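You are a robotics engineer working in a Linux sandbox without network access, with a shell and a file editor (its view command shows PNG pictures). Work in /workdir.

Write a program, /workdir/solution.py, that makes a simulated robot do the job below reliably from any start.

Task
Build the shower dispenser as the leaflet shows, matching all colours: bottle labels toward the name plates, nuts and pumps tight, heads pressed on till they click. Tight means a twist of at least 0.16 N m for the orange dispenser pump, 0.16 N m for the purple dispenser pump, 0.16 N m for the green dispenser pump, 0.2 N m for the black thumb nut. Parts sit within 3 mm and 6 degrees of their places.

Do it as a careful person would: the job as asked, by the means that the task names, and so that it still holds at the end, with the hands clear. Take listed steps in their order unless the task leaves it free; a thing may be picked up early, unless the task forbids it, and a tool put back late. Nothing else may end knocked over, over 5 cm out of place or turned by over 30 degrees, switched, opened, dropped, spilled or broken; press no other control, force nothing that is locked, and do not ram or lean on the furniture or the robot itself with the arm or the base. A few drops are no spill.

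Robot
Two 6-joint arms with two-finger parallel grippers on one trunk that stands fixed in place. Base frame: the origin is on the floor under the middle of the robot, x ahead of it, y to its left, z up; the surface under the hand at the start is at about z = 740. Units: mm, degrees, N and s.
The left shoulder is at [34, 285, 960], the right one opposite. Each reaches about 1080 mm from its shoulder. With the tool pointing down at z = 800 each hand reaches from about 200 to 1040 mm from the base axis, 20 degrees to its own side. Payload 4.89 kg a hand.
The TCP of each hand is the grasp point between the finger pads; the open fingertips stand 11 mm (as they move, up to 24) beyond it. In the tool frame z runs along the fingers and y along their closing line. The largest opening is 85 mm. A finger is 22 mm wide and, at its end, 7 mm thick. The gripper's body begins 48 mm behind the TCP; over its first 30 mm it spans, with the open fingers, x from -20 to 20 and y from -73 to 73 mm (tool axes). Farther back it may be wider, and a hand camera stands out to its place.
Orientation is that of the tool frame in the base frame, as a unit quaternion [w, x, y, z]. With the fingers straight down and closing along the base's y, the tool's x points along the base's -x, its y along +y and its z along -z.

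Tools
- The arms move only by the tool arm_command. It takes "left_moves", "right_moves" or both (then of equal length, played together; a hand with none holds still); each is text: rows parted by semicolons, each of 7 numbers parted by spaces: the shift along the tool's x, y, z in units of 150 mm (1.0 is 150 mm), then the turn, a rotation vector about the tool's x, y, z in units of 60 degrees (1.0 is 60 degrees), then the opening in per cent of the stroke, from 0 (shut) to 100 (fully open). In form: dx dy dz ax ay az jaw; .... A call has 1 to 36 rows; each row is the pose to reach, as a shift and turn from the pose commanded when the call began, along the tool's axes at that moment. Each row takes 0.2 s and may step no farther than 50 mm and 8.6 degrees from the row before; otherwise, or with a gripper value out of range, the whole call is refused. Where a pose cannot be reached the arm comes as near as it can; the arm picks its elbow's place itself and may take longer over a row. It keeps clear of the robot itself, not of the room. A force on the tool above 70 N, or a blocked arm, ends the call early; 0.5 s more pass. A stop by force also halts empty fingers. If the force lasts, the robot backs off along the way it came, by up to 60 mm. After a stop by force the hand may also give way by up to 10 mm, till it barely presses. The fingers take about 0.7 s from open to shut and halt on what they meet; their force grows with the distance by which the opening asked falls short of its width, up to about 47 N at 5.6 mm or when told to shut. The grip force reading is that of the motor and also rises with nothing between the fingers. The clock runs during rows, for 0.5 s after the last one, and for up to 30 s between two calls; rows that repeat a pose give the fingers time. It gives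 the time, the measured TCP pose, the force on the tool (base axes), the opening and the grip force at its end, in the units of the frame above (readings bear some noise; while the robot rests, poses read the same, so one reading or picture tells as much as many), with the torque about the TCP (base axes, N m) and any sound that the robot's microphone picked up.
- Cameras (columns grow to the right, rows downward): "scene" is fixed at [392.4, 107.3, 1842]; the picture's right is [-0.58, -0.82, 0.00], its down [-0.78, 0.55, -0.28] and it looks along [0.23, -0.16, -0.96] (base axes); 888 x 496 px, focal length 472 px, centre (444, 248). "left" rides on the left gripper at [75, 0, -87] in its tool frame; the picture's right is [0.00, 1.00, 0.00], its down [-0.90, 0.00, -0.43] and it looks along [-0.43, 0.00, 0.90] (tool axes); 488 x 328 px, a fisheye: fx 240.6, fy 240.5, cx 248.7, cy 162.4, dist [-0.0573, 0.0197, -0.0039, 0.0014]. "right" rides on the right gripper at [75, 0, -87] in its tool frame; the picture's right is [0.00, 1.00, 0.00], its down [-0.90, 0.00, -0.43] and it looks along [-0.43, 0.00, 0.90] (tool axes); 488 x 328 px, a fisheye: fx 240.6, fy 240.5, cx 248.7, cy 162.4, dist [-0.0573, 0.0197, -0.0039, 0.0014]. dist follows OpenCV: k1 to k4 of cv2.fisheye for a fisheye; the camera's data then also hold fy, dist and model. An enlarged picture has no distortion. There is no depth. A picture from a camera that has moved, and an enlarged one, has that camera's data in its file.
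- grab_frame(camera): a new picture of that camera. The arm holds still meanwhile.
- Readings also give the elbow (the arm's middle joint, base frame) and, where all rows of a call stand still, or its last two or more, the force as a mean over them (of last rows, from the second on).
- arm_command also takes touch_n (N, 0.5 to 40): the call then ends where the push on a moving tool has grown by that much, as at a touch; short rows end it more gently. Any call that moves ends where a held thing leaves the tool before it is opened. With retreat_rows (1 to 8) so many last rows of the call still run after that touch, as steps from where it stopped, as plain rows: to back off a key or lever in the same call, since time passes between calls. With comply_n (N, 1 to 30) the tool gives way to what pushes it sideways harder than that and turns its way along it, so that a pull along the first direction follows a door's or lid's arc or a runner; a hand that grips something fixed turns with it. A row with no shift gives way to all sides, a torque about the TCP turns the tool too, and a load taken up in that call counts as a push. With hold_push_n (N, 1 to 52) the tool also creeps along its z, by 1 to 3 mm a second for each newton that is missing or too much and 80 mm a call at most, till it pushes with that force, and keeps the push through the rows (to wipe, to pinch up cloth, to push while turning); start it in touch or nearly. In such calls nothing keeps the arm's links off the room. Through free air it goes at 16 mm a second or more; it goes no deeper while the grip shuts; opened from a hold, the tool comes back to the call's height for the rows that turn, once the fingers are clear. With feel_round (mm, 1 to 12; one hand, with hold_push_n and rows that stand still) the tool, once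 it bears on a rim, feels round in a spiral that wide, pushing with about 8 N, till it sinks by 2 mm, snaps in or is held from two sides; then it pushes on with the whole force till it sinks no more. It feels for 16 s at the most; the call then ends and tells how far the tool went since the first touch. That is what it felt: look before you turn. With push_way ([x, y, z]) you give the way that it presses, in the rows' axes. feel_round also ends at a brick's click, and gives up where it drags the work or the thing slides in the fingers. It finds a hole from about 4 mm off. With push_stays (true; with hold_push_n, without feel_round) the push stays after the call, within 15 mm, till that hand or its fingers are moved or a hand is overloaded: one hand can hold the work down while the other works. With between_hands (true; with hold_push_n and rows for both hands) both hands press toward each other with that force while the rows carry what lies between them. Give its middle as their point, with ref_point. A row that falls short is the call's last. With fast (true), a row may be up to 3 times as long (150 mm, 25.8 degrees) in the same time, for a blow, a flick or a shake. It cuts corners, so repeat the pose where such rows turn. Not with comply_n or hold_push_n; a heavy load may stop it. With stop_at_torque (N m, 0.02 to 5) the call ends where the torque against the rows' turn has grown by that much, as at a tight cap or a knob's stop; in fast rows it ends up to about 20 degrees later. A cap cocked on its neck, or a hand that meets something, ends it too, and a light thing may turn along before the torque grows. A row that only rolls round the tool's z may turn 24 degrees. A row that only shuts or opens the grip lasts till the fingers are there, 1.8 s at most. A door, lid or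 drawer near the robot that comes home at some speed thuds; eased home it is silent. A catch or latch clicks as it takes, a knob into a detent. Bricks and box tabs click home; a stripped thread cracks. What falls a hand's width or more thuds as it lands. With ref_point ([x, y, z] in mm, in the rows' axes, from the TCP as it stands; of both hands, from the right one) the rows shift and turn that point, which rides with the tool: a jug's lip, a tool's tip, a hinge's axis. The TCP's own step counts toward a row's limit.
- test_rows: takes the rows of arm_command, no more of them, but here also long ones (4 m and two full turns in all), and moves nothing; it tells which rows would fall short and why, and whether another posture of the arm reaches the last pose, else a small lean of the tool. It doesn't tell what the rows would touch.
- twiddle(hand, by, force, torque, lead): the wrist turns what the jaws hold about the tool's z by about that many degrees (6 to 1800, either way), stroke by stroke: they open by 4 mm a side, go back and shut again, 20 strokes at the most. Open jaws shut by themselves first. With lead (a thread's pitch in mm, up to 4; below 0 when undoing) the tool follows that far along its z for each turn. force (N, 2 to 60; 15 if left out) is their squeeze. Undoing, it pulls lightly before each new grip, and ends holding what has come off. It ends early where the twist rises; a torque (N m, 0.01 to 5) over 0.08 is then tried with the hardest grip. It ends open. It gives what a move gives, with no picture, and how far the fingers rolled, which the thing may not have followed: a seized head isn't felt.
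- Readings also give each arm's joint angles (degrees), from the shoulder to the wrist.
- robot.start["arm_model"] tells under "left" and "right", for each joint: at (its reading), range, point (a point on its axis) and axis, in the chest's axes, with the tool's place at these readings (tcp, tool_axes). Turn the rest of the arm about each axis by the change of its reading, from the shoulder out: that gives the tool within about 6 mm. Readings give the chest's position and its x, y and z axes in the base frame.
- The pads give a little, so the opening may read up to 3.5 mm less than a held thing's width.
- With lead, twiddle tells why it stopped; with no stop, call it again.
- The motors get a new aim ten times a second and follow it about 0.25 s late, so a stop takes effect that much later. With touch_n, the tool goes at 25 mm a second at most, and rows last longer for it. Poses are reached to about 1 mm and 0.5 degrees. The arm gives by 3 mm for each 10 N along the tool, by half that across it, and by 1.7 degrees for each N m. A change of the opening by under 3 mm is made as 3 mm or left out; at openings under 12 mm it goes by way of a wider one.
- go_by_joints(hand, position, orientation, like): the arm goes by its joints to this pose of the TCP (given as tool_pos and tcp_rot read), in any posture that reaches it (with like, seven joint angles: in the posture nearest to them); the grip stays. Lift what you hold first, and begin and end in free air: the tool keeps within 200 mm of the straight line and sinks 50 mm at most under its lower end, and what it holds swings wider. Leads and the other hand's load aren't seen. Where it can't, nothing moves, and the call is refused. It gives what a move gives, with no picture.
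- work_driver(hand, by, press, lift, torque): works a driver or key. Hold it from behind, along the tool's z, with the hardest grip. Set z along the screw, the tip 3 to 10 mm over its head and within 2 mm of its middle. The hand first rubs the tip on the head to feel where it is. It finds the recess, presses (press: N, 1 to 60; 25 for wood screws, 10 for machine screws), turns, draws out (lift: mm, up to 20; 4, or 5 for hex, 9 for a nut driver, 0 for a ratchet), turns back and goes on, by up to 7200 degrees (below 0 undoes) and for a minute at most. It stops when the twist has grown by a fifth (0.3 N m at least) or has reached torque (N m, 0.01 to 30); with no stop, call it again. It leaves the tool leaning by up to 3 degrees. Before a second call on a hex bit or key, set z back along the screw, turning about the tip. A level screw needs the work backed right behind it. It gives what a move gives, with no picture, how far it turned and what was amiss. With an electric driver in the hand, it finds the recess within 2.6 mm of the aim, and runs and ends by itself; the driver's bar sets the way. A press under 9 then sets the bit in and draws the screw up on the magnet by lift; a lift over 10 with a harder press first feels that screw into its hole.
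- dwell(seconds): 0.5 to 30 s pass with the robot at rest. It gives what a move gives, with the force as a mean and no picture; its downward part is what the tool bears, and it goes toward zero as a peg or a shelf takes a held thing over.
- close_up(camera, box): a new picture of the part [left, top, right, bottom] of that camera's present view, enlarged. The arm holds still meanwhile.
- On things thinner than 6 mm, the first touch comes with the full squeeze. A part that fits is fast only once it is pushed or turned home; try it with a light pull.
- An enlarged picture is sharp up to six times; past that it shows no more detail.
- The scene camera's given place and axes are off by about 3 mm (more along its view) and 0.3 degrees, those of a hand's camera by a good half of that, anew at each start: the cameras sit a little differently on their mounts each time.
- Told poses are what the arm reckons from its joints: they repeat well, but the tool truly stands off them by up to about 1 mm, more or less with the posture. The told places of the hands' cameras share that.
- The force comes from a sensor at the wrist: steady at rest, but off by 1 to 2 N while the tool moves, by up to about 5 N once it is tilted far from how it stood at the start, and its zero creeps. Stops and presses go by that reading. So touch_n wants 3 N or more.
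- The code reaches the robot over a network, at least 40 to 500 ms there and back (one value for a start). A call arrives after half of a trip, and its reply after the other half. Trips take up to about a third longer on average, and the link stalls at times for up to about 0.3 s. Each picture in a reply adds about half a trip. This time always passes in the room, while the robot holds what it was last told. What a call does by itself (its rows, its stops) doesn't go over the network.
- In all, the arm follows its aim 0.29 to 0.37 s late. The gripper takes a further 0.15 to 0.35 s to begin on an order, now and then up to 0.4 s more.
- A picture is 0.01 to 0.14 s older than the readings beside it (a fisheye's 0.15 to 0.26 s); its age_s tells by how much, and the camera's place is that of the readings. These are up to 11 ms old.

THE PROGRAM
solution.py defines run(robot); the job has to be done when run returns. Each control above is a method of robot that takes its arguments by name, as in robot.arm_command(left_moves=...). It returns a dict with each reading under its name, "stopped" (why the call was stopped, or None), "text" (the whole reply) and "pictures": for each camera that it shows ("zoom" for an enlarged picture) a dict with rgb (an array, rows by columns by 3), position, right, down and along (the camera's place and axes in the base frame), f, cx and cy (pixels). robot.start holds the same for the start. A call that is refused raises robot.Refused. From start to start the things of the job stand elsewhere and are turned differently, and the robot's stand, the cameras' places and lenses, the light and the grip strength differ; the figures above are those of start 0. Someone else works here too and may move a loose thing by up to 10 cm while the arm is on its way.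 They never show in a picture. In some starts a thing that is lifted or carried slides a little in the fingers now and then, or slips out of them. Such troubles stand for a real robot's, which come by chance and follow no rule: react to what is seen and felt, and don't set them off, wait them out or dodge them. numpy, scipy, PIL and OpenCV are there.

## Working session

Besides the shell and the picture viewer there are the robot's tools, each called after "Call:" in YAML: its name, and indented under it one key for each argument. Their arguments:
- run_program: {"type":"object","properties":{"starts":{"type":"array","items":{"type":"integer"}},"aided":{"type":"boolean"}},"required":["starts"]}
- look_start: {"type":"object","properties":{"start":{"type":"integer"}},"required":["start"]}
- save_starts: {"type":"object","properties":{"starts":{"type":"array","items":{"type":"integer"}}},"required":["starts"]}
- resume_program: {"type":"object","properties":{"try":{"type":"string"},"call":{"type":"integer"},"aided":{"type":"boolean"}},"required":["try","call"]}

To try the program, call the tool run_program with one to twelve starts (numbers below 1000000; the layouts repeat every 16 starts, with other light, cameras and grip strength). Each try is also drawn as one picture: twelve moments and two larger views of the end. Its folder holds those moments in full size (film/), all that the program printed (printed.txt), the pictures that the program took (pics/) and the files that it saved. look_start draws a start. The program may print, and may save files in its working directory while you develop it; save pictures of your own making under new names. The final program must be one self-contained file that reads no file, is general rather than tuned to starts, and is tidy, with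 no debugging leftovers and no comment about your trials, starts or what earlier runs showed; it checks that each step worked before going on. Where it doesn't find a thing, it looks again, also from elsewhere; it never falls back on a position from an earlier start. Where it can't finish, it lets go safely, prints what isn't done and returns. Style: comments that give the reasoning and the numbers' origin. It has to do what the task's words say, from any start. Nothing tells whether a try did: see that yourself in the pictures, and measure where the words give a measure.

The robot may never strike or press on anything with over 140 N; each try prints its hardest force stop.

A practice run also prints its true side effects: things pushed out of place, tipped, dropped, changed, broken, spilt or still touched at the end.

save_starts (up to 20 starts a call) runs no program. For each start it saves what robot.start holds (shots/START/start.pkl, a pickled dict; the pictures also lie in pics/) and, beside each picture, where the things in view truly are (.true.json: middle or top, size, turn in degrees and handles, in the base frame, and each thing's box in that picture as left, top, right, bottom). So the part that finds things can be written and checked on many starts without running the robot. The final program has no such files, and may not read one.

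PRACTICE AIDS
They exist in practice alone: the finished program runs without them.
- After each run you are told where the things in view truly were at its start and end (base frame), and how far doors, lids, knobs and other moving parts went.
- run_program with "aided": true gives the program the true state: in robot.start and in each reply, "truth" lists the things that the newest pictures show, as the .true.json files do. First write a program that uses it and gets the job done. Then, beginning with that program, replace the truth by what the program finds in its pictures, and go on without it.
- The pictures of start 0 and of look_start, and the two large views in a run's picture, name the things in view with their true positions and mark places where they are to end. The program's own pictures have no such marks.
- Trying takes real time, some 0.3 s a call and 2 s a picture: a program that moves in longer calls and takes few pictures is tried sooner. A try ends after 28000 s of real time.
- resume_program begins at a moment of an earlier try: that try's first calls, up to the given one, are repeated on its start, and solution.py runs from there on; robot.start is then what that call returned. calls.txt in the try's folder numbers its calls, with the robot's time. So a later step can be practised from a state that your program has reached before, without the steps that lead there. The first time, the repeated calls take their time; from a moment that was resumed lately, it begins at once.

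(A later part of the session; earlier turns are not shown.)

```bash
cd /workdir/dev; cat src/50_plan.py; cat spy.py hooks.py
```

```text
# ---------------------------------------------------------------------------------------------
# Planning grips and ways
# ---------------------------------------------------------------------------------------------

def cheapest(options, *stages, patience=60):
    """Best-first search over (cost, option) pairs.

    Each stage turns an option into further pairs, whose costs add up. Gives the cheapest option
    that passes all stages, or None; the last stage, the slow one, is tried only so often.
    """
    order = itertools.count()
    heap = [(cost, next(order), 0, option) for cost, option in options]
    heapq.heapify(heap)
    while heap:
        cost, _, level, option = heapq.heappop(heap)
        if level == len(stages):
            return option
        patience -= level == len(stages) - 1
        if patience < 0:
            break
        for extra, refined in stages[level](option):
            heapq.heappush(heap, (cost + extra, next(order), level + 1, refined))
    return None


class Obstacles:
    """The blocks of many things, stacked so that all are tested at once."""

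    def __init__(self, things):
        pairs = [(thing.T, block) for thing in things for block in thing.shape.blocks]
        self.R = np.array([T[:3, :3] for T, _ in pairs])
        self.centre = np.array([apply(T, block.centre) for T, block in pairs])
        self.half = np.array([block.half for _, block in pairs])
        self.radius = np.array([block.radius for _, block in pairs])
        self.extent = (np.abs(self.R) @ self.half[..., None])[..., 0]

    def gaps(self, points, horizon=35.0):
        """Each point's distance from the nearest block, up to the horizon."""
        near = np.all((self.centre + self.extent > points.min(0) - horizon)
                      & (self.centre - self.extent < points.max(0) + horizon), axis=1)
        local = (points - self.centre[near, None]) @ self.R[near]
        return box_distance(local, self.half[near, None], self.radius[near, None]).min(0, initial=horizon)

    def hand_gap(self, T, opening):
        points, padding = hand_skin(round(opening))
        return (self.gaps(apply(T, points)) - padding).min()

    def arm_gap(self, arm, T):
        """The arm's joint housings are about 120 mm across."""
        balls = arm.solve(T).balls
        return -np.inf if balls is None else self.gaps(balls, 95.0).min() - 60


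@functools.lru_cache(None)
def hand_skin(opening):
    """Points on the gripper, and how much each is padded for the coarser spacing farther back."""
    fingers = finger_blocks(opening)
    groups = [(skin(fingers[0::3], 6), 0), (skin(fingers[1::3], 8), 1),
              (skin(fingers[2::3], 12), 2), (skin(HAND_BODY, 18), 5)]
    return np.vstack([p for p, _ in groups]), np.concatenate([np.full(len(p), pad) for p, pad in groups])


def route(arm, obstacles, floor, start, end, openings, load=None):
    """A clear way, straight up, across and straight down, as (cost, its three corners) or None.

    openings are those on the way up and after it; load holds points of what the hand carries,
    in the tool frame. The way across keeps 150 mm over the floor where the arm can: that clears
    a bottle which someone has put elsewhere.
    """
    body = hand_skin(round(openings[1]))[0]
    body = body if load is None else np.vstack([body, load])

    def gap(T, opening=openings[1], loaded=load is not None):
        carried = obstacles.gaps(apply(T, load)).min() if loaded else np.inf
        return min(obstacles.hand_gap(T, opening), obstacles.arm_gap(arm, T), carried)

    def rises(low, high, opening):
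        least = min(gap(low, opening, False) - 0.5, 0.5)
        poses = np.linspace(low, high, int((high - low)[2, 3] / 15) + 2)
        return all(gap(T, opening, False) > least for T in poses)

    best = None
    for level in (150, 170, 200, 240, 290, 135, 110, 85, 60):
        a, b = (shifted(T, max(0, floor + level - apply(T, body)[:, 2].min()) * Z) for T in (start, end))
        lifts = arm.solve(a).spare > min(0.8, arm.solve(start).spare - 0.1)
        if not (lifts and arm.reaches(b) and gap(b) > 10):
            continue
        needed = np.clip(gap(a) - 1, 2, 10)  # a hand that starts in a tight spot has to get out
        across = gap(a) > needed and arm.line(a, b, 25, 12, spare=0.5)
        if not across:
            continue
        least = min(gap(T) for T in [a] + across)
        cost = 2 * max(0, 25 - least) + 0.1 * max(0, 150 - level)
        if (least > needed and (best is None or cost < best[0])
                and rises(start, a, openings[0]) and rises(end, b, openings[1])):
            best = cost, (a, b, end)
            if least > 25:
                break
    return best


# Where the pads may bear on each part: the middle of a line along its axis, half of that line's
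# length, the width there, the closing direction, how far that may be turned about the axis,
# and a cost. A bottle's flat faces square it to the hand, so they come before its neck.
# A head that lies on its side can only be taken between its back and the tip of its nozzle.
Pinch = collections.namedtuple("Pinch", "point span width across play cost")
PINCHES = {
    BOTTLE: [Pinch(vec(0, 0, 78), 12, 44, X, 0, 0), Pinch(vec(0, 0, 78), 12, 44, Y, 0, 0),
             Pinch(vec(0, 0, 109), 10, 22.5, X, 90, 12)],
    SPACER: [Pinch(vec(0, 0, 84), 10, 15, X, 90, 0)],
    BAR: [Pinch(vec(0, 0, 4), 4, 40, X, 0, 0)],
    NUT: [Pinch(vec(0, 0, 9), 5, 26, X, 90, 0)],
    PUMP: [Pinch(vec(0, 0, 9.5), 7, 33, X, 90, 0)],
    HEAD: [Pinch(vec(0, 0, 9.5), 7, 21, Y, 22, 0), Pinch(vec(7.1, 0, 15), 3, 35.3, X, 18, 25)],
}
# How low the fingertips may be on a part that is fitted, in its own frame. They clear the
# bottles' shoulders under the bar, and the bar under the nuts and pumps, by 3 mm and more.
LOWEST_TIP = {BAR: 0.5, PUMP: 3.5}

# G is the tool's pose in the part's frame, up the part's direction that is to be on top when it
# is put down, and back how far the tool retreats along its z to get clear of the part.
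Grip = collections.namedtuple("Grip", "G width up back")


def closing_directions(thing, pinch):
    """Directions, in the thing's frame, along which the pads may close on a pinch."""
    level = np.cross(thing.T[2, :3], Z) if tilt_of(thing.T) % 180 > 3 else pinch.across
    best = np.clip(wrap(heading(level) - heading(pinch.across), 180), -pinch.play, pinch.play)
    spins = {best, 0} | {a for a in best + np.arange(-165, 180, 15) if -pinch.play <= a <= pinch.play}
    return [(sign * turn(a * Z) @ pinch.across, a) for a in spins for sign in (1, -1)]


def grips(thing, obstacles, pinches, leans, to_side):
    """(cost, grip) pairs for a thing, with the tool at these angles to its axis.

    For each way to turn the tool, it is shifted till the pads cover most of the pinch while
    the fingertips stay off the table, here and where the thing is put down: upright, or on its
    side if so asked.
    """
    depth, aside = (a.ravel() for a in np.meshgrid((15, 11, 8, 6, 4.5, 3, 1.5, 0), (0, 3, -3, 6, -6, 9, -9)))
    for pinch in pinches:
        along = np.linspace(-pinch.span, pinch.span, 9)
        corners = np.array([(x, s * (pinch.width / 2 + y), 0) for x in (-11, 11) for y in (0, 14) for s in (1, -1)])
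        for (closing, spin), lean in itertools.product(closing_directions(thing, pinch), leans):
            approach = turn(lean * closing) @ -Z
            R = np.array([np.cross(closing, approach), closing, approach]).T
            up = np.cross(closing, Z) * np.sign(-approach @ np.cross(closing, Z)) if to_side else Z
            steepness = np.degrees(np.arccos(np.clip([-approach @ thing.T[2, :3], -approach @ up], -1, 1)))
            if steepness.max() > (91 if thing.shape is BOTTLE else 68):
                continue
            tips = pinch.point + depth[:, None] * approach + aside[:, None] * R[:, 0]
            inside = np.minimum(depth[:, None] - along * approach[2], 11 - abs(along * R[2, 0] - aside[:, None]))
            cover = ramp(inside, 0, 4).mean(1)
            ends = tips[:, None] + corners @ R.T
            here = obstacles.gaps(apply(thing.T, ends).reshape(-1, 3)).reshape(len(tips), -1).min(1)
            sole = (thing.shape.points @ up).min() + 3
            there = 3 + (ends @ up).min(1) - (sole if to_side else LOWEST_TIP.get(thing.shape, sole))
            spare = np.minimum(here, there)
            cost = (30 * (1 - cover) + 8 * np.maximum(3 - spare, 0) + 0.4 * abs(aside) - 0.1 * depth
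                    + np.where((cover < 0.35) | (spare < 1.2), np.inf, 0))
            if np.isfinite(cost.min()):
                G = pose(tips[cost.argmin()] - tip_reach(pinch.width) * approach, R)
                local = apply(inverse(G), thing.shape.points)
                back = min(tip_reach(pinch.width) - local[:, 2].min() + 15, 75)
                skew = 0.2 * abs(spin) if pinch.play < 90 else 0
                yield (cost.min() + pinch.cost + skew + (steepness ** 2).sum() / 150 + 6 * (lean != 0),
                       Grip(G, pinch.width, up, back))


def backed_off(T, by):
    return shifted(T, -by * T[:3, 2])


# goal is the part's pose when it is let go, opening the one with which the fingers go round it.
Plan = collections.namedtuple("Plan", "arm thing grip opening goal")
LET_GO = 9.0  # how much wider than a part the fingers open to leave it


def plan_move(arms, ground, others, floor, options, goals):
    """The best way to move a thing, or None.

    options are (cost, (thing, grip)) pairs; goals gives (cost, pose) pairs for a grip.
    Room to the side is worth a cost; the fingertips are meant to come close to the ground.
    """
    room, everything, ground = Obstacles(others), Obstacles(ground + others), Obstacles(ground)

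    def crowding(arm, T, grip, opening):
        """The cost of gripping or letting go at T; infinite if the hand has no room."""
        ready = backed_off(T, grip.back)
        if not (arm.reaches(T) and arm.reaches(ready)):
            return np.inf
        stances = ((T, grip.width), (T, opening), ((T + ready) / 2, opening), (ready, opening))
        gap = min(room.hand_gap(*stance) for stance in stances)
        if (min(gap, ground.hand_gap(T, grip.width), ground.hand_gap(T, opening)) < 1
                or min(everything.arm_gap(arm, T), everything.arm_gap(arm, ready)) < 12):
            return np.inf
        return 3 * max(0, 9 - gap) + abs(arm.solve(T).roll) / 30 + norm(T[:3, 3] - arm.shoulder) / 30

    def take(option):
        thing, grip = option
        T = thing.T @ grip.G
        if Obstacles([thing]).hand_gap(T, grip.width + 6) > 0:
            for arm in arms:
                cost, opening = min((crowding(arm, T, grip, grip.width + spare) + extra, grip.width + spare)
                                    for spare, extra in ((16, 0), (9, 8)))
                if np.isfinite(cost):
                    yield cost, Plan(arm, thing, grip, opening, None)

    def put(plan):
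        for cost, goal in goals(plan.grip):
            cost += crowding(plan.arm, goal @ plan.grip.G, plan.grip, plan.grip.width + LET_GO)
            if np.isfinite(cost):
                yield cost + norm(turn_of(goal[:3, :3] @ plan.thing.T[:3, :3].T)) / 40, plan._replace(goal=goal)

    def carry(plan):
        arm, thing, grip, opening, goal = plan
        load = apply(inverse(grip.G), thing.shape.skin)
        way = route(arm, everything, floor, thing.T @ grip.G, goal @ grip.G, [grip.width] * 2, load)
        ready = backed_off(thing.T @ grip.G, grip.back)
        if way and route(arm, everything, floor, ready, ready, [opening] * 2):
            yield way[0], plan

    return cheapest(options, take, put, carry, patience=1200)




# ======================= development only =======================
import pickle, time, traceback, io, os, sys
NAMES={n:globals()[n] for n in 'BOTTLE SPACER BAR NUT PUMP HEAD BRACKET LEAFLET_ROOM WOODWORK BOARD'.split()}
def nm(t): return (t.colour or '')[:3]+'-'+[n for n,s in NAMES.items() if s is t.shape][0].lower()
def shp(n):
    for k,sh in (('bottle',BOTTLE),('spacer',SPACER),('bar',BAR),('nut',NUT),('head',HEAD),('dispenser pump',PUMP),('bracket',BRACKET)):
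        if k in n: return sh
LIMIT=2700
class Spy:
    n=0; pics=0; clock=0; truth=[]; out=None
    def __init__(s,robot):
        s.robot=robot; s.start=robot.start; s.Refused=robot.Refused; s.f=open('replies.pkl','wb'); s.keep('start',{},robot.start,True)
    def keep(s,name,k,r,full=False):
        Spy.clock=r.get('clock',Spy.clock)
        if r.get('truth'): Spy.truth=r['truth']
        q=dict(r)
        if not full: q['pictures']={c:{a:b for a,b in p.items() if a!='rgb'} for c,p in r.get('pictures',{}).items()}
        pickle.dump((Spy.n,name,k,q),s.f); s.f.flush()
    def __getattr__(s,name):
        def f(**k):
            try: r=getattr(s.robot,name)(**k)
            except s.robot.Refused as e:
                Spy.n+=1; pickle.dump((Spy.n,name,k,str(e)),s.f); note('REFUSED',name,e); raise
            Spy.n+=1
            for p in r.get('pictures',{}).values(): p['k']=Spy.pics; Spy.pics+=1
            s.keep(name,k,r)
            if Spy.clock>LIMIT and not hasattr(Spy,'over'): Spy.over=1; raise TimeoutError
            ex=[l[:150] for l in r['text'].split('\n') if l and not l.startswith(('left_','right_','chest','clock','left j','right j','stopped in row'))]
            if name in('arm_command','twiddle','dwell') and (ex or r['stopped']):
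                h=k.get('hand') or ('left' if 'left_moves' in k else 'right')
                note('   .',name[:4],h[0],r[h+'_tool_pos'],'F',r[h+'_ft_force'],'w',r[h+'_gripper_width'],'|'.join(ex))
            return r
        return f
def note(*a):
    if Spy.out is None: Spy.out=open('dev.txt','w')
    print(f'{Spy.n:4d} {Spy.clock:6.0f}',*a,file=Spy.out,flush=True)
def r1(v): return '('+' '.join('%.1f'%x for x in np.ravel(v))+')'
def vs(t):
    if t is None: return 'None'
    p=t.shape.points; c=apply(t.T,(p.min(0)+p.max(0))/2)
    s=f'{nm(t)} {r1(c)} yaw {yaw_of(t.T):.1f} tilt {tilt_of(t.T):.1f}'
    tr=[x for x in Spy.truth if shp(x['name']) is t.shape and (t.colour is None or t.colour in x['name'])]
    if tr:
        x=min(tr,key=lambda x:norm(c-x['centre'])); per={BOTTLE:360,HEAD:360,BAR:180,BRACKET:180}.get(t.shape)
        s+=f" | err {r1(c-x['centre'])}"+(f" dyaw {wrap(yaw_of(t.T)-x['yaw']+90,per):.1f}" if per else '')+f" ttilt {x['tilt']}"
    return s
def spy(cls,name,after):
    old=getattr(cls,name) if cls else globals()[name]
    def f(*a,**k):
        t0=time.process_time()
        try: r=old(*a,**k)
        except Trouble as e:
            note('  !',name,e); raise
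        msg=after(r,*a,**k)
        if msg is not None: note(name,msg,*(['cpu %.1f'%(time.process_time()-t0)] if time.process_time()-t0>2 else []))
        return r
    if cls: setattr(cls,name,f)
    else: globals()[name]=f
class P(pickle.Pickler):
    def persistent_id(s,o):
        if isinstance(o,Spy): return 'robot'
        if isinstance(o,View): return ('view',o.meta,o.camera.error.copy(),o.camera.tint.copy(),[(t.T,t.shape.blocks[0].centre[1]*2-8) for t in o.hand],np.minimum(o.depth[2::4,2::4],6e4).astype('f2'))
        if isinstance(o,type) and globals().get(o.__name__) is o and o.__module__==Job.__module__: return 'class '+o.__name__
        if isinstance(o,Shape):
            for n,x in NAMES.items():
                if x is o: return n
def unpickler(f,robot=None,folder=None):
    class U(pickle.Unpickler):
        def persistent_load(s,i):
            if i[0]=='view':
                _,meta,err,tint,hand,depth=i; c=Camera(); c.error,c.tint=err,tint
                files=sorted((x for x in os.listdir(folder+'/pics') if x.endswith('png') and not x.startswith('000_')),key=lambda x:int(x.split('_')[0]))
                v=View(dict(meta,rgb=cv2.imread(f"{folder}/pics/{files[meta['k']]}")[...,::-1].copy()),c,[Thing(Shape(finger_blocks(w)+HAND_BODY[:1]),T) for T,w in hand])
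                v.depth=cv2.resize(depth.astype('f4'),v.light.shape[::-1],interpolation=cv2.INTER_NEAREST); v.file=files[meta['k']]; return v
            return robot if i=='robot' else globals()[i[6:]] if i.startswith('class ') else NAMES[i]
    return U(f)
_init=View.__init__
def _vi(self,picture,*a): _init(self,picture,*a); self.meta={k:v for k,v in picture.items() if k!='rgb'}
View.__init__=_vi
_look=Arm.look
def _lk(self,points): Spy.view=_look(self,points); return Spy.view
Arm.look=_lk
def case(kind,*data):
    with open(f'case_{kind}_{Spy.n:04d}_{len(case.seen)}.pkl','wb') as f: P(f).dump((Spy.truth,*data))
    case.seen.append(kind)
case.seen=[]
_support=support
def support(thing,views):
    support.last=_support(thing,views); return support.last
support.last=0
spy(Bench,'calibrate',lambda r,b,a:f'{a.side} level {r:.2f} {vs(b.bracket)} cam {r1(a.camera.error[:3,3])} {r1(turn_of(a.camera.error[:3,:3])*10)}/10 sup {support.last:.2f} {b.colours} tint {r1(a.camera.tint*100)}')
spy(None,'recognise',lambda r,s,c,v,n,l:case('rec',s,c,v,n,l,r) or (f'{vs(r)} sup {support(r,v):.2f}' if r else f'no {nm(Thing(s,None,c))} at {r1(n)}'))
spy(Bench,'survey',lambda r,b,*a:f'loose {len(b.loose)} missing {[nm(Thing(s,None,c)) for s,c in b.missing()]}')
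spy(Bench,'measure',lambda r,b,a,t:f'{a.side} {vs(r)} sup {support.last:.2f}')
def _pl(r,*a,**k):
    if not r: return 'none'
    x,y=yaw_and_lean(r.thing.T@r.grip.G),yaw_and_lean(r.goal@r.grip.G)
    return f'{r.arm.side} w {r.grip.width} open {r.opening} tip {r1(apply(r.grip.G,tip_reach(r.grip.width)*Z))} yaw/lean {x[0]:.0f} {norm(x[1]):.0f} -> {y[0]:.0f} {norm(y[1]):.0f}'
spy(Job,'plan',_pl)
spy(Job,'measure_seat',lambda r,j,a,s:f'{r1(r[:3,3])} yaw {yaw_of(r):.1f} vs nominal {r1((r-j.bench.bracket.T@s.seat)[:3,3])} sup {support.last:.2f}')
_watch=Hold.watch
def watch(h):
    before=h.part.copy(),None if h.sighted is None else h.sighted.copy()
    try: _watch(h)
    except Trouble as e: note('  ! watch',e); raise
    case('watch',h.thing,h.grip,h.arm.T,before,h.part,Spy.view)
    d=h.part@inverse(before[0])
    note('watch',f'w {h.arm.width}','' if np.allclose(d,np.eye(4)) else f'SLIP {r1((h.part-before[0])[[0,2],3])} {r1(turn_of(d[:3,:3])[1])}',f'sup {support(h.thing.at(h.arm.T@h.sighted),[Spy.view.behind([])]):.2f}',vs(h.thing.at(h.arm.T@h.part)))
Hold.watch=watch
spy(Job,'lower',lambda r,j,*a,**k:f'{r:.1f}')
_pts=plain_to_see
def plain_to_see(thing,views):
    plain_to_see.last=(thing,views); return _pts(thing,views)
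def _in(r,j,s):
    t,v=plain_to_see.last; case('insp',j.bench.fitted[s.name],v,t)
    return f'{s.name}: high {r[0]:.1f} turned {r[1]:.1f} {vs(t)} sup {support(t,v):.2f} paint {[round(paint_on(t,x) or -1,2) for x in v] if t.colour else ""}'
spy(Job,'inspect',_in)
for _n in 'pick carry insert tighten press rearrange let_go regrip put_down'.split(): spy(Job,_n,lambda *a,**k:None)
_fit_part=Job.fit_part
def fit_part(self,step):
    note('=====',step.name)
    if not self.hold:
        with open(f'state_{Spy.n}.pkl','wb') as f: P(f).dump(self)
    return _fit_part(self,step)
Job.fit_part=fit_part
_run=run
def run(robot):
    try: _run(Spy(robot))
    except Exception: note(traceback.format_exc()); print(traceback.format_exc(limit=-2))
    print('clock',Spy.clock,'calls',Spy.n)
```

```bash
cd /workdir/dev; cat src/60_bench.py
```

```text
# ---------------------------------------------------------------------------------------------
# The bench: what is where, and the looking that it takes to know
# ---------------------------------------------------------------------------------------------

KIT = {(shape, colour): 1 for shape in (BOTTLE, PUMP, HEAD) for colour in COLOURS}
KIT.update({(SPACER, None): 2, (BAR, None): 1, (NUT, "black"): 2})
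HOLDERS = {SPACER: PEGS_AT, BAR: [BAR_AT], PUMP: RACK_SEATS}
TABLE_HEIGHT = 740.0  # as described; the hand cameras measure it

# Tool poses over the board for the left hand, mirrored for the right: x, y, z, yaw and lean.
# Turning the hand shows how its camera is turned and shifted, leaning it how far forward it sits.
CALIBRATION_POSES = [((-130, 0, 210), 0, (0, 0, 0)), ((-30, 40, 210), -90, (0, 0, 0)),
                     ((-30, -40, 210), 90, (0, 0, 0)), ((0, 130, 190), 0, (-30, 0, 0)),
                     ((-130, 0, 180), 90, (0, -30, 0))]
# Wide views: two that cover a half of the table, then those that see behind the rack, into the
# far corners and past whatever stands in the way.
SURVEY_POSES = [((-10, 150, 340), 0, (0, 12, 0)), ((-10, 400, 340), 0, (0, 12, 0))]
FURTHER_POSES = [((190, 290, 250), 0, (0, 0, 0)), ((-60, 0, 280), 0, (0, 0, 0)),
                 ((150, 430, 260), 90, (15, 0, 0)), ((-80, 430, 280), 0, (25, 0, 0)),
                 ((120, 60, 230), 0, (0, -10, 0)), ((-160, 270, 230), 0, (0, -15, 0)),
                 ((220, 420, 260), 0, (10, -20, 0))]


def ball(middle, radius):
    return middle + radius * np.vstack([np.eye(3), -np.eye(3), np.zeros(3)])


class Bench:
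    def __init__(self, robot):
        self.robot = robot
        self.arms = [Arm(robot, "left"), Arm(robot, "right")]
        self.board = self.leaflet = self.bracket = self.colours = None
        self.loose, self.fitted = [], {}
        self.surveyed = False

    # -- The map ------------------------------------------------------------------------------

    @property
    def floor(self):
        return self.board[2, 3]

    @property
    def levels(self):
        return self.floor, self.floor - BOARD_THICK

    def ground(self):
        return [Thing(BOARD, self.board), Thing(TABLE, self.board)]

    def others(self, without=None):
        things = [Thing(WOODWORK, self.board), Thing(WALLS, self.board), self.leaflet, self.bracket,
                  *self.loose, *self.fitted.values()]
        return [thing for thing in things if thing is not without]

    def of_kind(self, shape, colour):
        return [t for t in self.loose if t.shape is shape and t.colour == colour]

    def missing(self):
        known = collections.Counter((t.shape, t.colour) for t in [*self.loose, *self.fitted.values()])
        return [kind for kind, count in KIT.items() if known[kind] < count]

    def replace(self, old, new):
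        self.loose = [t for t in self.loose if t is not old] + ([new] if new else [])
        return new

    # -- Getting about ------------------------------------------------------------------------

    @staticmethod
    def parking(arm):
        """High, beside the trunk: out of the other arm's way and of the scene camera's."""
        return tool_down((330, 370 * arm.sign, 1100))

    def nearest_arm(self, point):
        return self.arms[int(point[1] < self.board[1, 3])]

    def park(self, arm):
        if norm(arm.T[:3, 3] - self.parking(arm)[:3, 3]) > 20:
            self.travel(arm, self.parking(arm), alone=False)

    def travel(self, arm, goal, opening=FULL_OPEN, load=None, alone=True):
        """Takes the hand to a pose, with the other arm out of the way."""
        if alone:
            self.park(self.arms[arm is self.arms[0]])
        obstacles = Obstacles(self.ground() + self.others())
        openings = (arm.width, opening if load is None else arm.width)
        for stops in ([goal], [self.parking(arm), goal]):
            ways = [route(arm, obstacles, self.floor, a, b, openings, load) for a, b in zip([arm.T] + stops, stops)]
            if all(ways):
                corners = [T for _, way in ways for T in way]
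                if load is None:
                    return arm.go(*corners, opening=opening)
                return arm.go(*corners[:-1])  # a load stays up, to be let down by touch
        raise Trouble(f"no way for the {arm.side} arm")

    def over_board(self, arm, place, yaw, lean):
        mirror = vec(1, arm.sign, 1)
        return self.board @ tool_down(mirror * place, yaw * arm.sign, mirror * lean * arm.sign)

    def viewpoint(self, arm, points, screens, earlier, facing):
        """A tool pose from which the camera sees some points unhidden, and from a new side."""
        middle, radius = points.mean(0), np.linalg.norm(points - points.mean(0), axis=1).max()
        obstacles = Obstacles(self.ground() + self.others())
        screens = [t for t in screens if Obstacles([t]).gaps(middle[None], 250.0)[0] < 250]
        points, spread = points[::len(points) // 40 + 1], min(13, 3 + radius / 8)
        yaw_now = yaw_and_lean(arm.T)[0]

        def sides():
            for azimuth, zenith in itertools.product(range(0, 360, 30), (15, 28, 42, 58)):
                way = turn(azimuth * Z) @ turn(zenith * Y) @ Z
                # The fingertips are 100 mm under the camera, and are to clear a standing bottle.
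                eye = middle + way * max(175 + 1.6 * radius, (self.floor + 245 - middle[2]) / way[2])
                apart = min([norm(swing(way, unit(e - middle))) for e in earlier] + [50])
                yield (0.3 * abs(zenith - 28) + (50 - apart)
                       + (0 if facing is None else 200 * max(0, 0.45 - way @ facing))), eye

        def sight_lines(eye):
            entry = np.min([t.entry(eye, points - eye) for t in screens] + [np.full(len(points), np.inf)], 0)
            yield 100 * np.mean(entry < 0.99) + 15 * np.mean(np.isfinite(entry)), eye

        def stances(eye):
            way = unit(middle - eye)
            for yaw, lean in itertools.product(range(-135, 136, 45), (0, 0.5, 1)):
                R = tool_down(eye, yaw, lean * swing(-Z, way))[:3, :3]
                x, y, z = way @ R
                ahead, aside = np.degrees(np.arctan2([-x, abs(y)], z))
                T = pose(eye - R @ CAMERA[:3, 3], R)
                # Between -13 and 37 degrees from the tool's axis no finger is in the picture.
                if -12 + spread < ahead < 37 - spread and aside < 33 and arm.reaches(T):
                    yield abs(yaw - yaw_now) / 12 + norm(T[:3, 3] - arm.T[:3, 3]) / 50 + 14 * lean, T

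        def has_room(T):
            if min(obstacles.hand_gap(T, FULL_OPEN), obstacles.arm_gap(arm, T)) > 18:
                yield 0, T

        T = cheapest(sides(), sight_lines, stances, has_room, patience=300)
        if T is None:
            raise Trouble("no place to look from")
        return T

    def study(self, arm, points, subject=None, earlier=(), count=2, facing=None):
        """Adds close views of some points, which belong to the subject if that is on the map."""
        views, screens = list(earlier), self.others(subject)
        middle, radius = points.mean(0), np.linalg.norm(points - points.mean(0), axis=1).max()
        for _ in range(count):
            self.travel(arm, self.viewpoint(arm, points, screens, [v.eye for v in views], facing))
            views.append(arm.look(ball(middle, radius + 28)).behind(screens + self.ground()))
        return views

    # -- First bearings -----------------------------------------------------------------------

    def take_bearings(self):
        for arm in self.arms:
            arm.go(at_height(arm.T, max(arm.T[2, 3], 1040)), self.parking(arm), opening=FULL_OPEN)
        scene = View(self.robot.grab_frame(camera="scene")["pictures"]["scene"], Camera())
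        self.board = find_board(scene, TABLE_HEIGHT + BOARD_THICK)
        for arm in self.arms:
            if self.board is None:
                arm.go(tool_down((540, 100 * arm.sign, 1250)))
                wide = arm.look(np.array([(x, y, TABLE_HEIGHT) for x in (400, 950) for y in (-600, 600)]))
                self.board = find_board(wide, TABLE_HEIGHT + BOARD_THICK)
                arm.go(self.parking(arm))
        if self.board is None:
            raise Trouble("the parts board is not to be seen")
        self.leaflet = find_leaflet(scene, self.board)
        self.bracket = Thing(BRACKET, self.board @ pose(BRACKET_AT))
        levels = [self.calibrate(arm) for arm in self.arms]
        self.board = at_height(self.board, np.mean(levels))
        self.bracket = self.bracket.at(at_height(self.bracket.T, self.floor))

    def calibrate(self, arm):
        """Learns a hand camera's errors on the bar and the bracket; gives the board's level."""
        views = []
        for stance in CALIBRATION_POSES:
            self.travel(arm, self.over_board(arm, *stance))
            corners = [(x, y, z) for x, z in ((-135, 20), (95, 0), (45, 125)) for y in (-140, 140)]
            views.append(arm.look(apply(self.board, corners)).behind([]))
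        both = Thing(Shape([BOARD.blocks[0]], [BAR.marks + BAR_AT, BRACKET.marks + BRACKET_AT], slice(0)), self.board)
        both = fit(slide(both, views, (24, 24, 0), 2)[0], views, LEVEL, (5, 4, 3))
        bar, bracket = Thing(BAR, both.T @ pose(BAR_AT)), Thing(BRACKET, both.T @ pose(BRACKET_AT))
        bar, = calibrate([bar], views, arm.camera, (4, 3, 2, 1.5))
        bracket = slide(bracket.at(at_height(bracket.T, bar.T[2, 3] - BAR_AT[2])), views, (4, 4, 0), 0.5)[0]
        bar, bracket = calibrate([bar, bracket], views, arm.camera, (1.5, 1.2, 1, 1, 1))
        if support(bracket, views) < 0.5:
            raise Trouble("the bracket is not to be seen")
        self.bracket, self.board = bracket, bracket.T @ pose(-BRACKET_AT)
        bare = apply(self.board, [(x, y, 0) for x in range(-60, -10, 5) for y in range(-120, 121, 10)])
        arm.camera.tint = np.median(np.vstack([sample(v.chroma, v.project(bare)[None])[0] for v in views]), axis=0)
        self.colours = plate_colours(bracket, views[0])
        return self.floor

    # -- Finding parts ------------------------------------------------------------------------

    def at_rest(self, thing, views):
        """Sets a thing exactly upright, if it is nearly so on the board, the table or its holder."""
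        T = thing.T
        if thing.shape in (SPACER, BAR) and T[2, 2] < 0:  # these are the same either way up
            T = T @ pose(2 * thing.shape.bulk, turn(180 * Y))
        levels = self.floor + vec(0, -BOARD_THICK, *[at[2] for at in HOLDERS.get(thing.shape, [])])
        level = levels[np.abs(levels - T[2, 3]).argmin()]
        if tilt_of(T) > 4 or abs(level - T[2, 3]) > 3.5:
            return thing.at(T)
        return fit(thing.at(upright((*T[:2, 3], level), yaw_of(T))), views, ON_TABLE, (1.5, 1, 1))

    def measure(self, arm, thing):
        """Looks closely at a loose thing and updates the map; None if it is not there."""
        views = self.study(arm, thing.points, thing)
        if thing.colour and not self.in_holder(thing):
            found = recognise(thing.shape, thing.colour, views, thing.middle, self.levels)
        else:
            guess = fit(slide(thing, views, (6, 6, 0), 1.0)[0], views, FREE, CLOSING_IN[2:])
            found = guess if plain_to_see(guess, views) else None
        found = self.replace(thing, found and self.at_rest(found, views))
        if found and found.shape is BOTTLE:
            found = self.replace(found, self.turned_to_label(arm, found, views))
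        return found

    def in_holder(self, thing):
        return any(norm(apply(self.board, at) - thing.T[:3, 3]) < 8 for at in HOLDERS.get(thing.shape, []))

    def turned_to_label(self, arm, bottle, views):
        """The same bottle, with its frame's x on the side that bears the label."""
        for attempt in range(4):
            signs = label_signs(bottle, views)
            open_sides = [k for k in range(4) if signs[k] is None]
            best = max(range(4), key=lambda k: signs[k] or 0)
            if (signs[best] or 0) > 0.2 or len(open_sides) == 1:
                quarter = best if (signs[best] or 0) > 0.2 else open_sides[0]
                return bottle.at(bottle.T @ upright((0, 0, 0), 90 * quarter))
            normals = [bottle.T[:3, :3] @ turn(90 * k * Z) @ X for k in open_sides or range(4)]
            normals = [n for n in normals if n[2] > -0.7]
            views = self.study(arm, bottle.points, bottle, views, 1, normals[attempt % len(normals)])
        raise Trouble(f"the {bottle.colour} bottle's label is not to be seen")

    def wide_view(self, arm, stance):
        """A view of the table from a stance, drawn in toward the shoulder if out of reach."""
        T, obstacles = self.over_board(arm, *stance), Obstacles(self.others())
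        for _ in range(12):
            if arm.reaches(T) and min(obstacles.hand_gap(T, FULL_OPEN), obstacles.arm_gap(arm, T)) > 20:
                break
            T = shifted(T, 20 * unit(vec(1, 1, 0) * (self.board[:3, 3] + (-400, 200 * arm.sign, 0) - T[:3, 3])))
        self.travel(arm, T)
        corners = [(x, y, 350) for x in (-300, 140) for y in (-230, 230)]
        return arm.look(apply(arm.T, corners))

    def sightings(self, view):
        """Patches of colour on the table that no known thing explains: (area, colour, point)."""
        scale = float(view.scale(view.on_level(view.centre, self.floor)))
        x, y, _ = np.moveaxis(apply(inverse(self.board), view.on_level(view.pixels(), self.floor - BOARD_THICK)), 2, 0)
        blind, found = view.draw(view.hand, 5) | (x < TABLE_FRONT + 6) | (x > 500) | (abs(y) > TABLE_SIDE - 40), []
        for colour in sorted({colour for _, colour in self.missing() if colour}):
            alike = [t for t in self.others() if t.shape is not WALLS and (
                colour == "black" or t.colour == colour or t.shape is LEAFLET_ROOM
                or t.shape is (WOODWORK if colour == "orange" else None))]
            plates = [] if len(self.fitted) > 5 else [Thing(Shape(BRACKET.blocks[3:4]), self.bracket.T)]
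            for uv, area, mask in view.blobs(colour, scale, blind | view.draw(alike + plates, 3 + 3 * scale)):
                point = view.on_level(uv, self.floor + (45 if area > 1500 else 5))
                merit = nut_likeness(view, mask, point) if colour == "black" else area - 60
                found.append((merit, colour, point))
        return found

    def examine(self, colour, point, large):
        """Looks closely at a sighting, and puts what it is on the map."""
        arm = self.nearest_arm(point)
        views = self.study(arm, ball(point, 65 if large else 25))
        for shape in (BOTTLE, NUT, HEAD, PUMP):
            if (shape, colour) in self.missing():
                thing = recognise(shape, colour, views, point, self.levels)
                if thing and all(norm(thing.middle - t.middle) > 12 for t in self.others()):
                    self.loose.append(self.at_rest(thing, views))
                    return

    def check_holders(self, views):
        """Puts on the map the spacers, bar and pumps that are in their holders."""
        for shape, places in HOLDERS.items():
            for place in places:
                T = self.board @ pose(place)
                colours = [colour for s, colour in self.missing() if s is shape]
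                if not colours or any(norm(t.T[:3, 3] - T[:3, 3]) < 15 for t in self.loose):
                    continue
                if shape is PUMP:
                    paints = {c: max(paint_on(Thing(PUMP, T, c), v) or 0 for v in views) for c in COLOURS}
                    # The rack's wood has something of orange, so the other colours go first.
                    colour = max(paints, key=lambda c: paints[c] * (0.3 if c == "orange" else 1))
                    if colour not in colours:
                        continue
                self.loose.append(Thing(shape, T, colour if shape is PUMP else None))
                if self.surveyed:  # by now it may well be empty
                    self.measure(self.nearest_arm(T[:3, 3]), self.loose[-1])

    def follow_up(self, views, tried):
        """Examines what these views show of the missing parts, the largest first."""
        for thing in self.loose:
            paints = [paint_on(thing, v.behind(self.others(thing))) for v in views if thing.colour]
            if max((p for p in paints if p is not None), default=1) < 0.1:
                self.replace(thing, None)
        while True:
            fresh = [s for view in views for s in self.sightings(view)
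                     if s[0] > 0 and all(s[1] != colour or norm(s[2] - point) > 25 for colour, point in tried)]
            if not fresh:
                return
            merit, colour, point = max(fresh, key=lambda s: s[0])
            tried.append((colour, point))
            try:
                self.examine(colour, point, merit > 1500)
            except Trouble as trouble:
                print("passing over a sighting:", trouble)

    def survey(self, wanted=()):
        """Looks the table over; goes on from further places while a wanted kind is missing."""
        views = [self.wide_view(arm, stance) for arm in self.arms[::-1] for stance in SURVEY_POSES]
        self.check_holders(views)
        self.surveyed = True
        self.follow_up(views, [])
        for stance, arm in itertools.product(FURTHER_POSES, self.arms[::-1]):
            if all(self.of_kind(*kind) for kind in wanted):
                break
            self.follow_up([self.wide_view(arm, stance)], [])



    def locate(self, shape, colour, near):
        """The loose part of a kind that is nearest to a point, freshly measured."""
        for searched in (False, False, True):
            if not self.of_kind(shape, colour):
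                self.survey([(shape, colour)])
                searched = True
            thing = min(self.of_kind(shape, colour), key=lambda t: norm(t.middle - near), default=None)
            thing = thing and self.measure(self.nearest_arm(thing.middle), thing)
            if thing:
                return thing
            if searched:
                break
        raise Trouble("it is not to be found")
```

```bash
cd /workdir/dev; cat src/70_job.py
```

```text
# ---------------------------------------------------------------------------------------------
# Handling the parts
# ---------------------------------------------------------------------------------------------

TOUCH = 5.0  # N; the force reading is off by up to 2 N while the tool moves
# A nut or a pump meets its thread this far over its seat, and a head its catch.
STAND_OFF = {NUT: 7.0, PUMP: 6.0, HEAD: 6.0}
# Pitch, and the twist to reach: the 0.2 and 0.16 N m asked for, with 40 % in hand.
THREADS = {NUT: (1.25, 0.28), PUMP: (3.0, 0.23)}
# The turns about its axis that leave a part the same; the others are round.
ALIKE = {BOTTLE: (0,), HEAD: (0,), BAR: (0, 180)}
# How far the hand may lean on a part that it fits.
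LEANS = {BOTTLE: 30, SPACER: 75, BAR: 15, NUT: 0, PUMP: 75, HEAD: 15}
# Where to try again when a part comes down on a rim: two rings, a chamfer's width apart.
RETRIES = [r * turn(a * Z) @ X for r, step in ((1.4, 60), (2.8, 36)) for a in range(0, 360, step)]

# seat is the part's pose in the bracket's frame; mate names the step whose part it goes on.
Step = collections.namedtuple("Step", "name shape colour seat mate")


def stages(colours):
    """The leaflet's steps. The heights add up from the parts' sizes."""
    bays, studs = list(zip(colours, BAY_Y)), list(zip(("left", "right"), STUD_Y))
    return [
        [Step(f"{c} bottle", BOTTLE, c, upright((0, y, 5), 180), None) for c, y in bays],
        [Step(f"{side} spacer", SPACER, None, upright((0, y, 5)), None) for side, y in studs[::-1]],
        [Step("lock bar", BAR, None, upright((0, 0, 100)), None)],
        [Step(f"{side} nut", NUT, "black", upright((0, y, 108)), None) for side, y in studs],
        [Step(f"{c} pump", PUMP, c, upright((0, y, 113)), f"{c} bottle") for c, y in bays],
        [Step(f"{c} head", HEAD, c, upright((0, y, 138), 180), f"{c} pump") for c, y in bays],
    ]


class Hold:
    """A part in a hand."""

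    def __init__(self, arm, thing, grip):
        self.arm, self.thing, self.grip = arm, thing, grip
        # The pads have drawn the part to the middle and squared it; the rest is as it lay.
        seen, planned = inverse(arm.T) @ thing.T, inverse(grip.G)
        self.part = pose(planned[:3, 3] + (seen - planned)[:3, 3] * (1, 0, 1), planned[:3, :3])
        self.sighted = None  # the part's pose in the hand as the camera has it

    @property
    def firm(self):
        """The opening may read 3.5 mm under a held part's width."""
        return -4 < self.arm.width - self.grip.width < 3

    def check(self):
        if not self.firm:
            raise Trouble(f"the fingers stand at {self.arm.width:.1f} mm, not on the part")

    def watch(self):
        """Looks whether the part has slid or swung between the pads since the last look."""
        self.check()
        T = self.arm.T
        thing = self.thing.at(T @ (self.part if self.sighted is None else self.sighted))
        views = [self.arm.look(ball(thing.middle, thing.shape.radius + 14)).behind([])]
        ways = np.zeros((6, 3))
        ways[:3, 0], ways[:3, 1], ways[3:, 2] = T[:3, 0], T[:3, 2], T[:3, 1]
        if self.sighted is None:
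            self.sighted = inverse(T) @ fit(thing, views, ways, (1.5, 1, 1, 0.8)).T
            return
        pivot = apply(T, (tip_reach(self.grip.width) - 6) * Z)
        guesses = [thing.at(moved(thing.T, ways @ (dx, dz, np.radians(swung)), pivot))
                   for dx in (0, -4, 4) for dz in (0, 4, 8, 13) for swung in (0, -7, 7, -15, 15)]
        seen = max((fit(g, views, ways, (3, 2, 1.5, 1, 1, 0.8)) for g in guesses),
                   key=lambda g: support(g, views))
        # One camera tells depth poorly, so a slip has to fit clearly better than none.
        if support(seen, views) > support(thing, views) + 0.07:
            slip = inverse(T) @ seen.T @ inverse(self.sighted)
            self.part, self.sighted = slip @ self.part, slip @ self.sighted

    def tool_for(self, goal):
        return goal @ inverse(self.part)

    @property
    def load(self):
        return apply(self.part, self.thing.shape.skin)


class Job:
    def __init__(self, robot):
        self.bench = Bench(robot)
        self.hold = None
        self.done = set()

    # -- Picking up and putting down ----------------------------------------------------------

    def plan(self, thing, pinches, lean, goals, to_side=False):
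        bench = self.bench
        ground, others = bench.ground(), bench.others(thing)
        obstacles = Obstacles(ground + others)
        things = [thing]
        if thing.shape is SPACER and tilt_of(thing.T) > 45:  # either end may become the top
            things.append(thing.at(thing.T @ pose(2 * SPACER.bulk, turn(180 * Y))))
        options = [(cost, (t, grip)) for t in things
                   for cost, grip in grips(t, obstacles, pinches, range(-lean, lean + 1, 15), to_side)]
        return plan_move(bench.arms, ground, others, bench.floor, options, goals)

    def pick(self, plan, listed):
        """Takes the thing as planned; listed is its entry on the map."""
        bench, (arm, thing, grip, opening, _) = self.bench, plan
        bench.travel(arm, backed_off(thing.T @ grip.G, grip.back), opening)
        # A last look: someone may have moved it while the arm was on its way.
        view = arm.look(ball(thing.middle, thing.shape.radius + 16)).behind(bench.others(listed))
        seen = fit(slide(thing, [view], (3, 3, 0), 0.6)[0], [view], ON_TABLE, (1.5, 1, 1, 0.8))
        painted = paint_on(seen, view) if thing.colour else None
        if support(seen, [view]) < 0.4 or (painted is not None and painted < 0.3):
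            bench.replace(listed, None)
            raise Trouble("it is no longer there")
        self.reach_in(arm, seen.T @ grip.G, grip.back)
        bench.replace(listed, None)
        arm.set_jaw(0)
        self.hold = Hold(arm, seen, grip)
        self.hold.watch()

    @staticmethod
    def reach_in(arm, T, back):
        """Takes the open fingers round a part, ready to stop if they meet anything."""
        arm.go(backed_off(T, back))
        if not arm.move(T, touch_n=TOUCH) and norm(arm.T[:3, 3] - T[:3, 3]) > 2.5:
            arm.go(backed_off(T, back))
            raise Trouble("the fingers met something")

    def carry(self, goal):
        """Takes the held part to over its goal."""
        hold = self.hold
        self.bench.travel(hold.arm, hold.tool_for(goal), load=hold.load)
        hold.watch()

    def lower(self, goal, reach=4.0):
        """Lets the held part down till it touches; gives its height over the goal."""
        arm, T = self.hold.arm, self.hold.tool_for(goal)
        arm.go(at_height(T, max(arm.T[2, 3], T[2, 3])))
        if arm.T[2, 3] < T[2, 3] + 12 or arm.move(shifted(T, 10 * Z), touch_n=TOUCH):
            arm.move(shifted(T, -reach * Z), step=1.5, touch_n=TOUCH)
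        self.hold.check()
        return arm.T[2, 3] - T[2, 3]

    def let_go(self):
        hold, self.hold = self.hold, None
        hold.arm.set_jaw(max(hold.grip.width, hold.arm.width) + LET_GO)
        hold.arm.go(backed_off(hold.arm.T, hold.grip.back))

    def put_down(self, goal):
        self.carry(goal)
        self.lower(goal, reach=8)
        self.bench.loose.append(self.hold.thing.at(self.hold.arm.T @ self.hold.part))
        self.let_go()

    def insert(self, goal):
        """Lets the held part down into its place, trying round it if it lands on a rim."""
        arm = self.hold.arm
        for aside in [np.zeros(3)] + RETRIES:
            if self.lower(shifted(goal, aside)) < 3.0:
                return
            arm.go(shifted(arm.T, 4 * Z))
            self.hold.watch()
        raise Trouble("it does not go in")

    def free_spots(self, thing):
        """Places on the board with room round them, the roomiest and nearest first."""
        bench = self.bench
        spots = apply(bench.board, [(x, side * y, 0) for x in (-110, -60, -10)
                                    for y in range(170, 340, 40) for side in (1, -1)])
        room = Obstacles(bench.others(thing)).gaps(spots + 20 * Z, 90.0)
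        costs = 90 - room + np.linalg.norm(spots - thing.middle, axis=1) / 10
        return spots[np.argsort(costs)[:3]]

    def rearrange(self, thing):
        """Stands a part up at a free spot, or else lays it there so that that can be done next."""
        spots, pinches = self.free_spots(thing), PINCHES[thing.shape]

        def goals(grip):
            R = turn(swing(grip.up, Z))
            R = turn(-heading(R @ (Z if grip.up[2] == 0 else X)) * Z) @ R
            for (rank, spot), yaw in itertools.product(enumerate(spots), range(0, 360, 30)):
                # A part with its top toward the robot is taken with the hand leaning that way.
                away = abs(yaw - 180) / 6 if grip.up[2] == 0 else 0
                yield 4 * rank + away, resting(thing.shape, turn(yaw * Z) @ R, spot, spot[2])

        plan = thing.shape is not PUMP and self.plan(thing, pinches, 165, goals)
        plan = plan or self.plan(thing, pinches, 165, goals, to_side=True)
        if not plan:
            raise Trouble("there is no room to take it")
        self.pick(plan, thing)
        self.put_down(plan.goal)

    def recover(self):
        """Frees the hand after a step has failed: what it still holds is set down."""
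        hold = self.hold
        if hold and hold.firm:
            home = hold.thing.T
            if hold.thing.shape is SPACER:  # its peg is as hard to hit as its stud
                home = upright(self.free_spots(hold.thing)[0], yaw_of(hold.arm.T @ hold.part))
            with contextlib.suppress(Trouble):
                self.put_down(home)
        if self.hold:
            with contextlib.suppress(Trouble):
                if hold.firm:  # no way home: down to whatever lies under it
                    drop = apply(hold.arm.T, hold.load)[:, 2].min() - self.bench.floor + BOARD_THICK
                    hold.arm.move(shifted(hold.arm.T, -drop * Z), touch_n=TOUCH)
            with contextlib.suppress(Trouble):
                self.let_go()

    # -- Fitting ------------------------------------------------------------------------------

    def measure_seat(self, arm, step):
        """Where a part has to go, as this arm sees it."""
        bench = self.bench
        nominal = bench.bracket.T @ step.seat
        mate = bench.fitted.get(step.mate, bench.bracket)
        whole = step.shape in (BOTTLE, BAR)
        top = apply(bench.bracket.T, (*step.seat[:2, 3], max(STUD_TOP, step.seat[2, 3]) - 2))
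        views = bench.study(arm, mate.points if whole else ball(top, 8), mate)
        ways = ON_TABLE if whole else FREE[:, :2]
        seen = fit(slide(mate, views, (3, 3, 0), 0.5)[0], views, ways, (1.2, 1, 0.8, 0.8))
        if support(seen, views) < 0.4:
            raise Trouble("its place is not to be seen")
        if whole:
            bench.bracket = seen
        if step.mate:
            return pose((*seen.T[:2, 3], nominal[2, 3]), nominal[:3, :3])
        return seen.T @ step.seat

    def place(self, step):
        """Takes a part to its place, and keeps hold of it.

        False if it lay so badly that it has only been set down better.
        """
        bench = self.bench
        nominal = bench.bracket.T @ step.seat
        thing = bench.locate(step.shape, step.colour, nominal[:3, 3])
        stand_off = STAND_OFF.get(step.shape, 0) * Z
        spins = [upright((0, 0, 0), a) for a in ALIKE.get(step.shape, range(0, 360, 30))]
        pinches = [pinch for pinch in PINCHES[step.shape] if pinch.cost == 0]
        plan = self.plan(thing, pinches, LEANS[step.shape],
                         lambda grip: [(0, shifted(nominal, stand_off) @ spin) for spin in spins])
        if not plan:
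            self.rearrange(thing)
            return False
        seat = self.measure_seat(plan.arm, step)
        goal = seat @ inverse(nominal) @ plan.goal
        self.pick(plan, thing)
        self.carry(goal)
        self.insert(goal)
        bench.fitted[step.name] = Thing(step.shape, seat, step.colour)
        return True

    def stance_over(self, step, height, opening):
        """An arm and an upright tool pose, with the fingertips this high on a fitted part."""
        bench = self.bench
        part = bench.fitted[step.name]
        obstacles = Obstacles(bench.others(part))
        tcp = part.T[:3, 3] + (height + tip_reach(opening)) * Z
        stances = [(arm, tool_down(tcp, yaw)) for arm in bench.arms for yaw in (0, -45, 45, -90, 90)]
        stances = [(arm, T) for arm, T in stances
                   if arm.reaches(shifted(T, 45 * Z)) and obstacles.hand_gap(T, opening + LET_GO) > 1]
        if not stances:
            raise Trouble("no hand gets at it")
        return min(stances, key=lambda s: norm(s[0].T[:3, 3] - tcp) + abs(s[0].solve(s[1]).roll))

    def regrip(self, step, height):
        """Puts the open fingers upright round a part that stands this far over its seat."""
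        pinch = PINCHES[step.shape][0]
        arm, T = self.stance_over(step, height + 3.5, pinch.width)
        grip = Grip(inverse(shifted(self.bench.fitted[step.name].T, height * Z)) @ T, pinch.width, Z, 45)
        self.bench.travel(arm, backed_off(T, grip.back), pinch.width + LET_GO)
        self.reach_in(arm, T, grip.back)
        self.hold = Hold(arm, self.bench.fitted[step.name].at(T @ inverse(grip.G)), grip)

    def twiddle(self, by, lead, **options):
        """Turns what the hand is round; gives the degrees that the fingers rolled."""
        arm = self.hold.arm
        arm.call("twiddle", hand=arm.side, by=by, force=15, lead=lead, **options)
        arm.jaw = min(arm.width, FULL_OPEN)
        rolled = re.search(r"fingers rolled: (-?[\d.]+)", arm.text)
        return float(rolled[1]) if rolled else 0.0

    def tighten(self, step, height):
        """Screws a nut or pump down till the twist is reached."""
        lead, torque = THREADS[step.shape]
        hold = self.hold
        if hold:
            tips = apply(inverse(hold.part), tip_reach(hold.grip.width) * Z)
            if tilt_of(hold.part) < 176 or norm(tips[:2]) > 2 or tips[2] > 7:
                self.let_go()  # the wrist has to turn about the part's axis, with a full grip
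        if not self.hold:
            self.regrip(step, height)
        left = 1.6 * 360 * STAND_OFF[step.shape] / lead
        while left > 0:
            left -= max(self.twiddle(1800, lead, torque=torque), 200)
            if "rose to the torque" in self.hold.arm.text:
                return self.let_go()
            if self.hold.arm.stopped:
                break
        self.let_go()
        raise Trouble("it does not get tight")

    @staticmethod
    def push(arm, forces):
        """Presses down harder and harder; True as soon as it clicks."""
        arm.heard = ""
        for force in forces:
            arm.play([(arm.T, arm.jaw)] * 8, hold_push_n=force, push_way=(-arm.T[2, :3]).tolist())
            if "snap" in arm.heard:
                return True
        return False

    def press(self, step, height):
        """Presses a head on till it clicks.

        The grip keeps it straight, but slides at about 25 N; the rest is for the shut fingertips.
        """
        if self.hold:
            clicked = self.push(self.hold.arm, [16])
            self.let_go()
            if clicked:
                return
        arm, T = self.stance_over(step, HEAD.points[:, 2].max() + height, 0)
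        self.bench.travel(arm, shifted(T, 15 * Z), opening=0)
        arm.move(shifted(T, -5 * Z), step=2.0, touch_n=TOUCH)
        self.push(arm, (22, 30, 38, 46, 52))
        arm.go(shifted(T, 25 * Z))

    def inspect(self, step):
        """Looks at a fitted part; gives its height over its seat and how far it is turned.

        A part that is not there, or askew, is taken off the list of fitted ones.
        """
        bench = self.bench
        part = bench.fitted[step.name]
        views = bench.study(bench.nearest_arm(part.middle), part.points, part)
        guesses = [part.at(shifted(part.T, up * Z)) for up in np.arange(0, STAND_OFF.get(step.shape, 0) + 1, 2)]
        seen = max((fit(g, views, FREE, CLOSING_IN[2:]) for g in guesses), key=lambda g: support(g, views))
        off = inverse(part.T) @ seen.T
        turned = yaw_of(off) if step.shape in ALIKE else 0.0
        high = off[2, 3]
        faces = step.shape is not BOTTLE or max(s or 0 for s in label_signs(seen, views)[1:]) < 0.2
        if not plain_to_see(seen, views):
            del bench.fitted[step.name]
            raise Trouble("it is not in its place")
        if (norm(off[:2, 3]) > 2.8 or tilt_of(off) > 5 or not faces
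                or (step.shape not in STAND_OFF and (high > 2.8 or abs(turned) > 5))):
            del bench.fitted[step.name]
            bench.loose.append(seen)
            raise Trouble("it sits askew")
        return high, turned

    def fit_part(self, step):
        """One attempt at a step, from wherever an earlier one has left the part."""
        if step.name in self.bench.fitted:
            height, _ = self.inspect(step)
        elif self.place(step):
            height = STAND_OFF.get(step.shape, 0)
        else:
            return
        if step.shape in THREADS:
            self.tighten(step, height)
        elif step.shape is HEAD:
            self.press(step, height)
        elif self.hold:
            self.let_go()
        height, turned = self.inspect(step)
        if height > 2.8 or abs(turned) > 5:
            raise Trouble(f"it stands {height:.1f} mm high and is turned by {turned:.0f} degrees")
        self.done.add(step.name)

    def do_stage(self, stage):
        """Fits a stage's parts, whose order is free. True if all are done."""
        pending = collections.deque(stage)
        for _ in range(3 * len(stage) + 4):
            step = pending[0]
            try:
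                self.fit_part(step)
            except Trouble as trouble:
                print(f"{step.name}: {trouble}")
                self.recover()
                pending.rotate(-1)
            if step.name in self.done:
                pending.popleft()
            if not pending:
                return True
        return False

    def build(self):
        self.bench.take_bearings()
        self.bench.survey([(BOTTLE, colour) for colour in COLOURS])
        all(self.do_stage(stage) for stage in stages(self.bench.colours))


def run(robot):
    job = Job(robot)
    try:
        job.build()
    except Trouble as trouble:
        print(trouble)
    for arm in job.bench.arms:
        with contextlib.suppress(Trouble):
            job.bench.park(arm)
    undone = [step.name for stage in stages(COLOURS) for step in stage if step.name not in job.done]
    print("Not done: " + ", ".join(undone) if undone else "The dispenser is built.")
```

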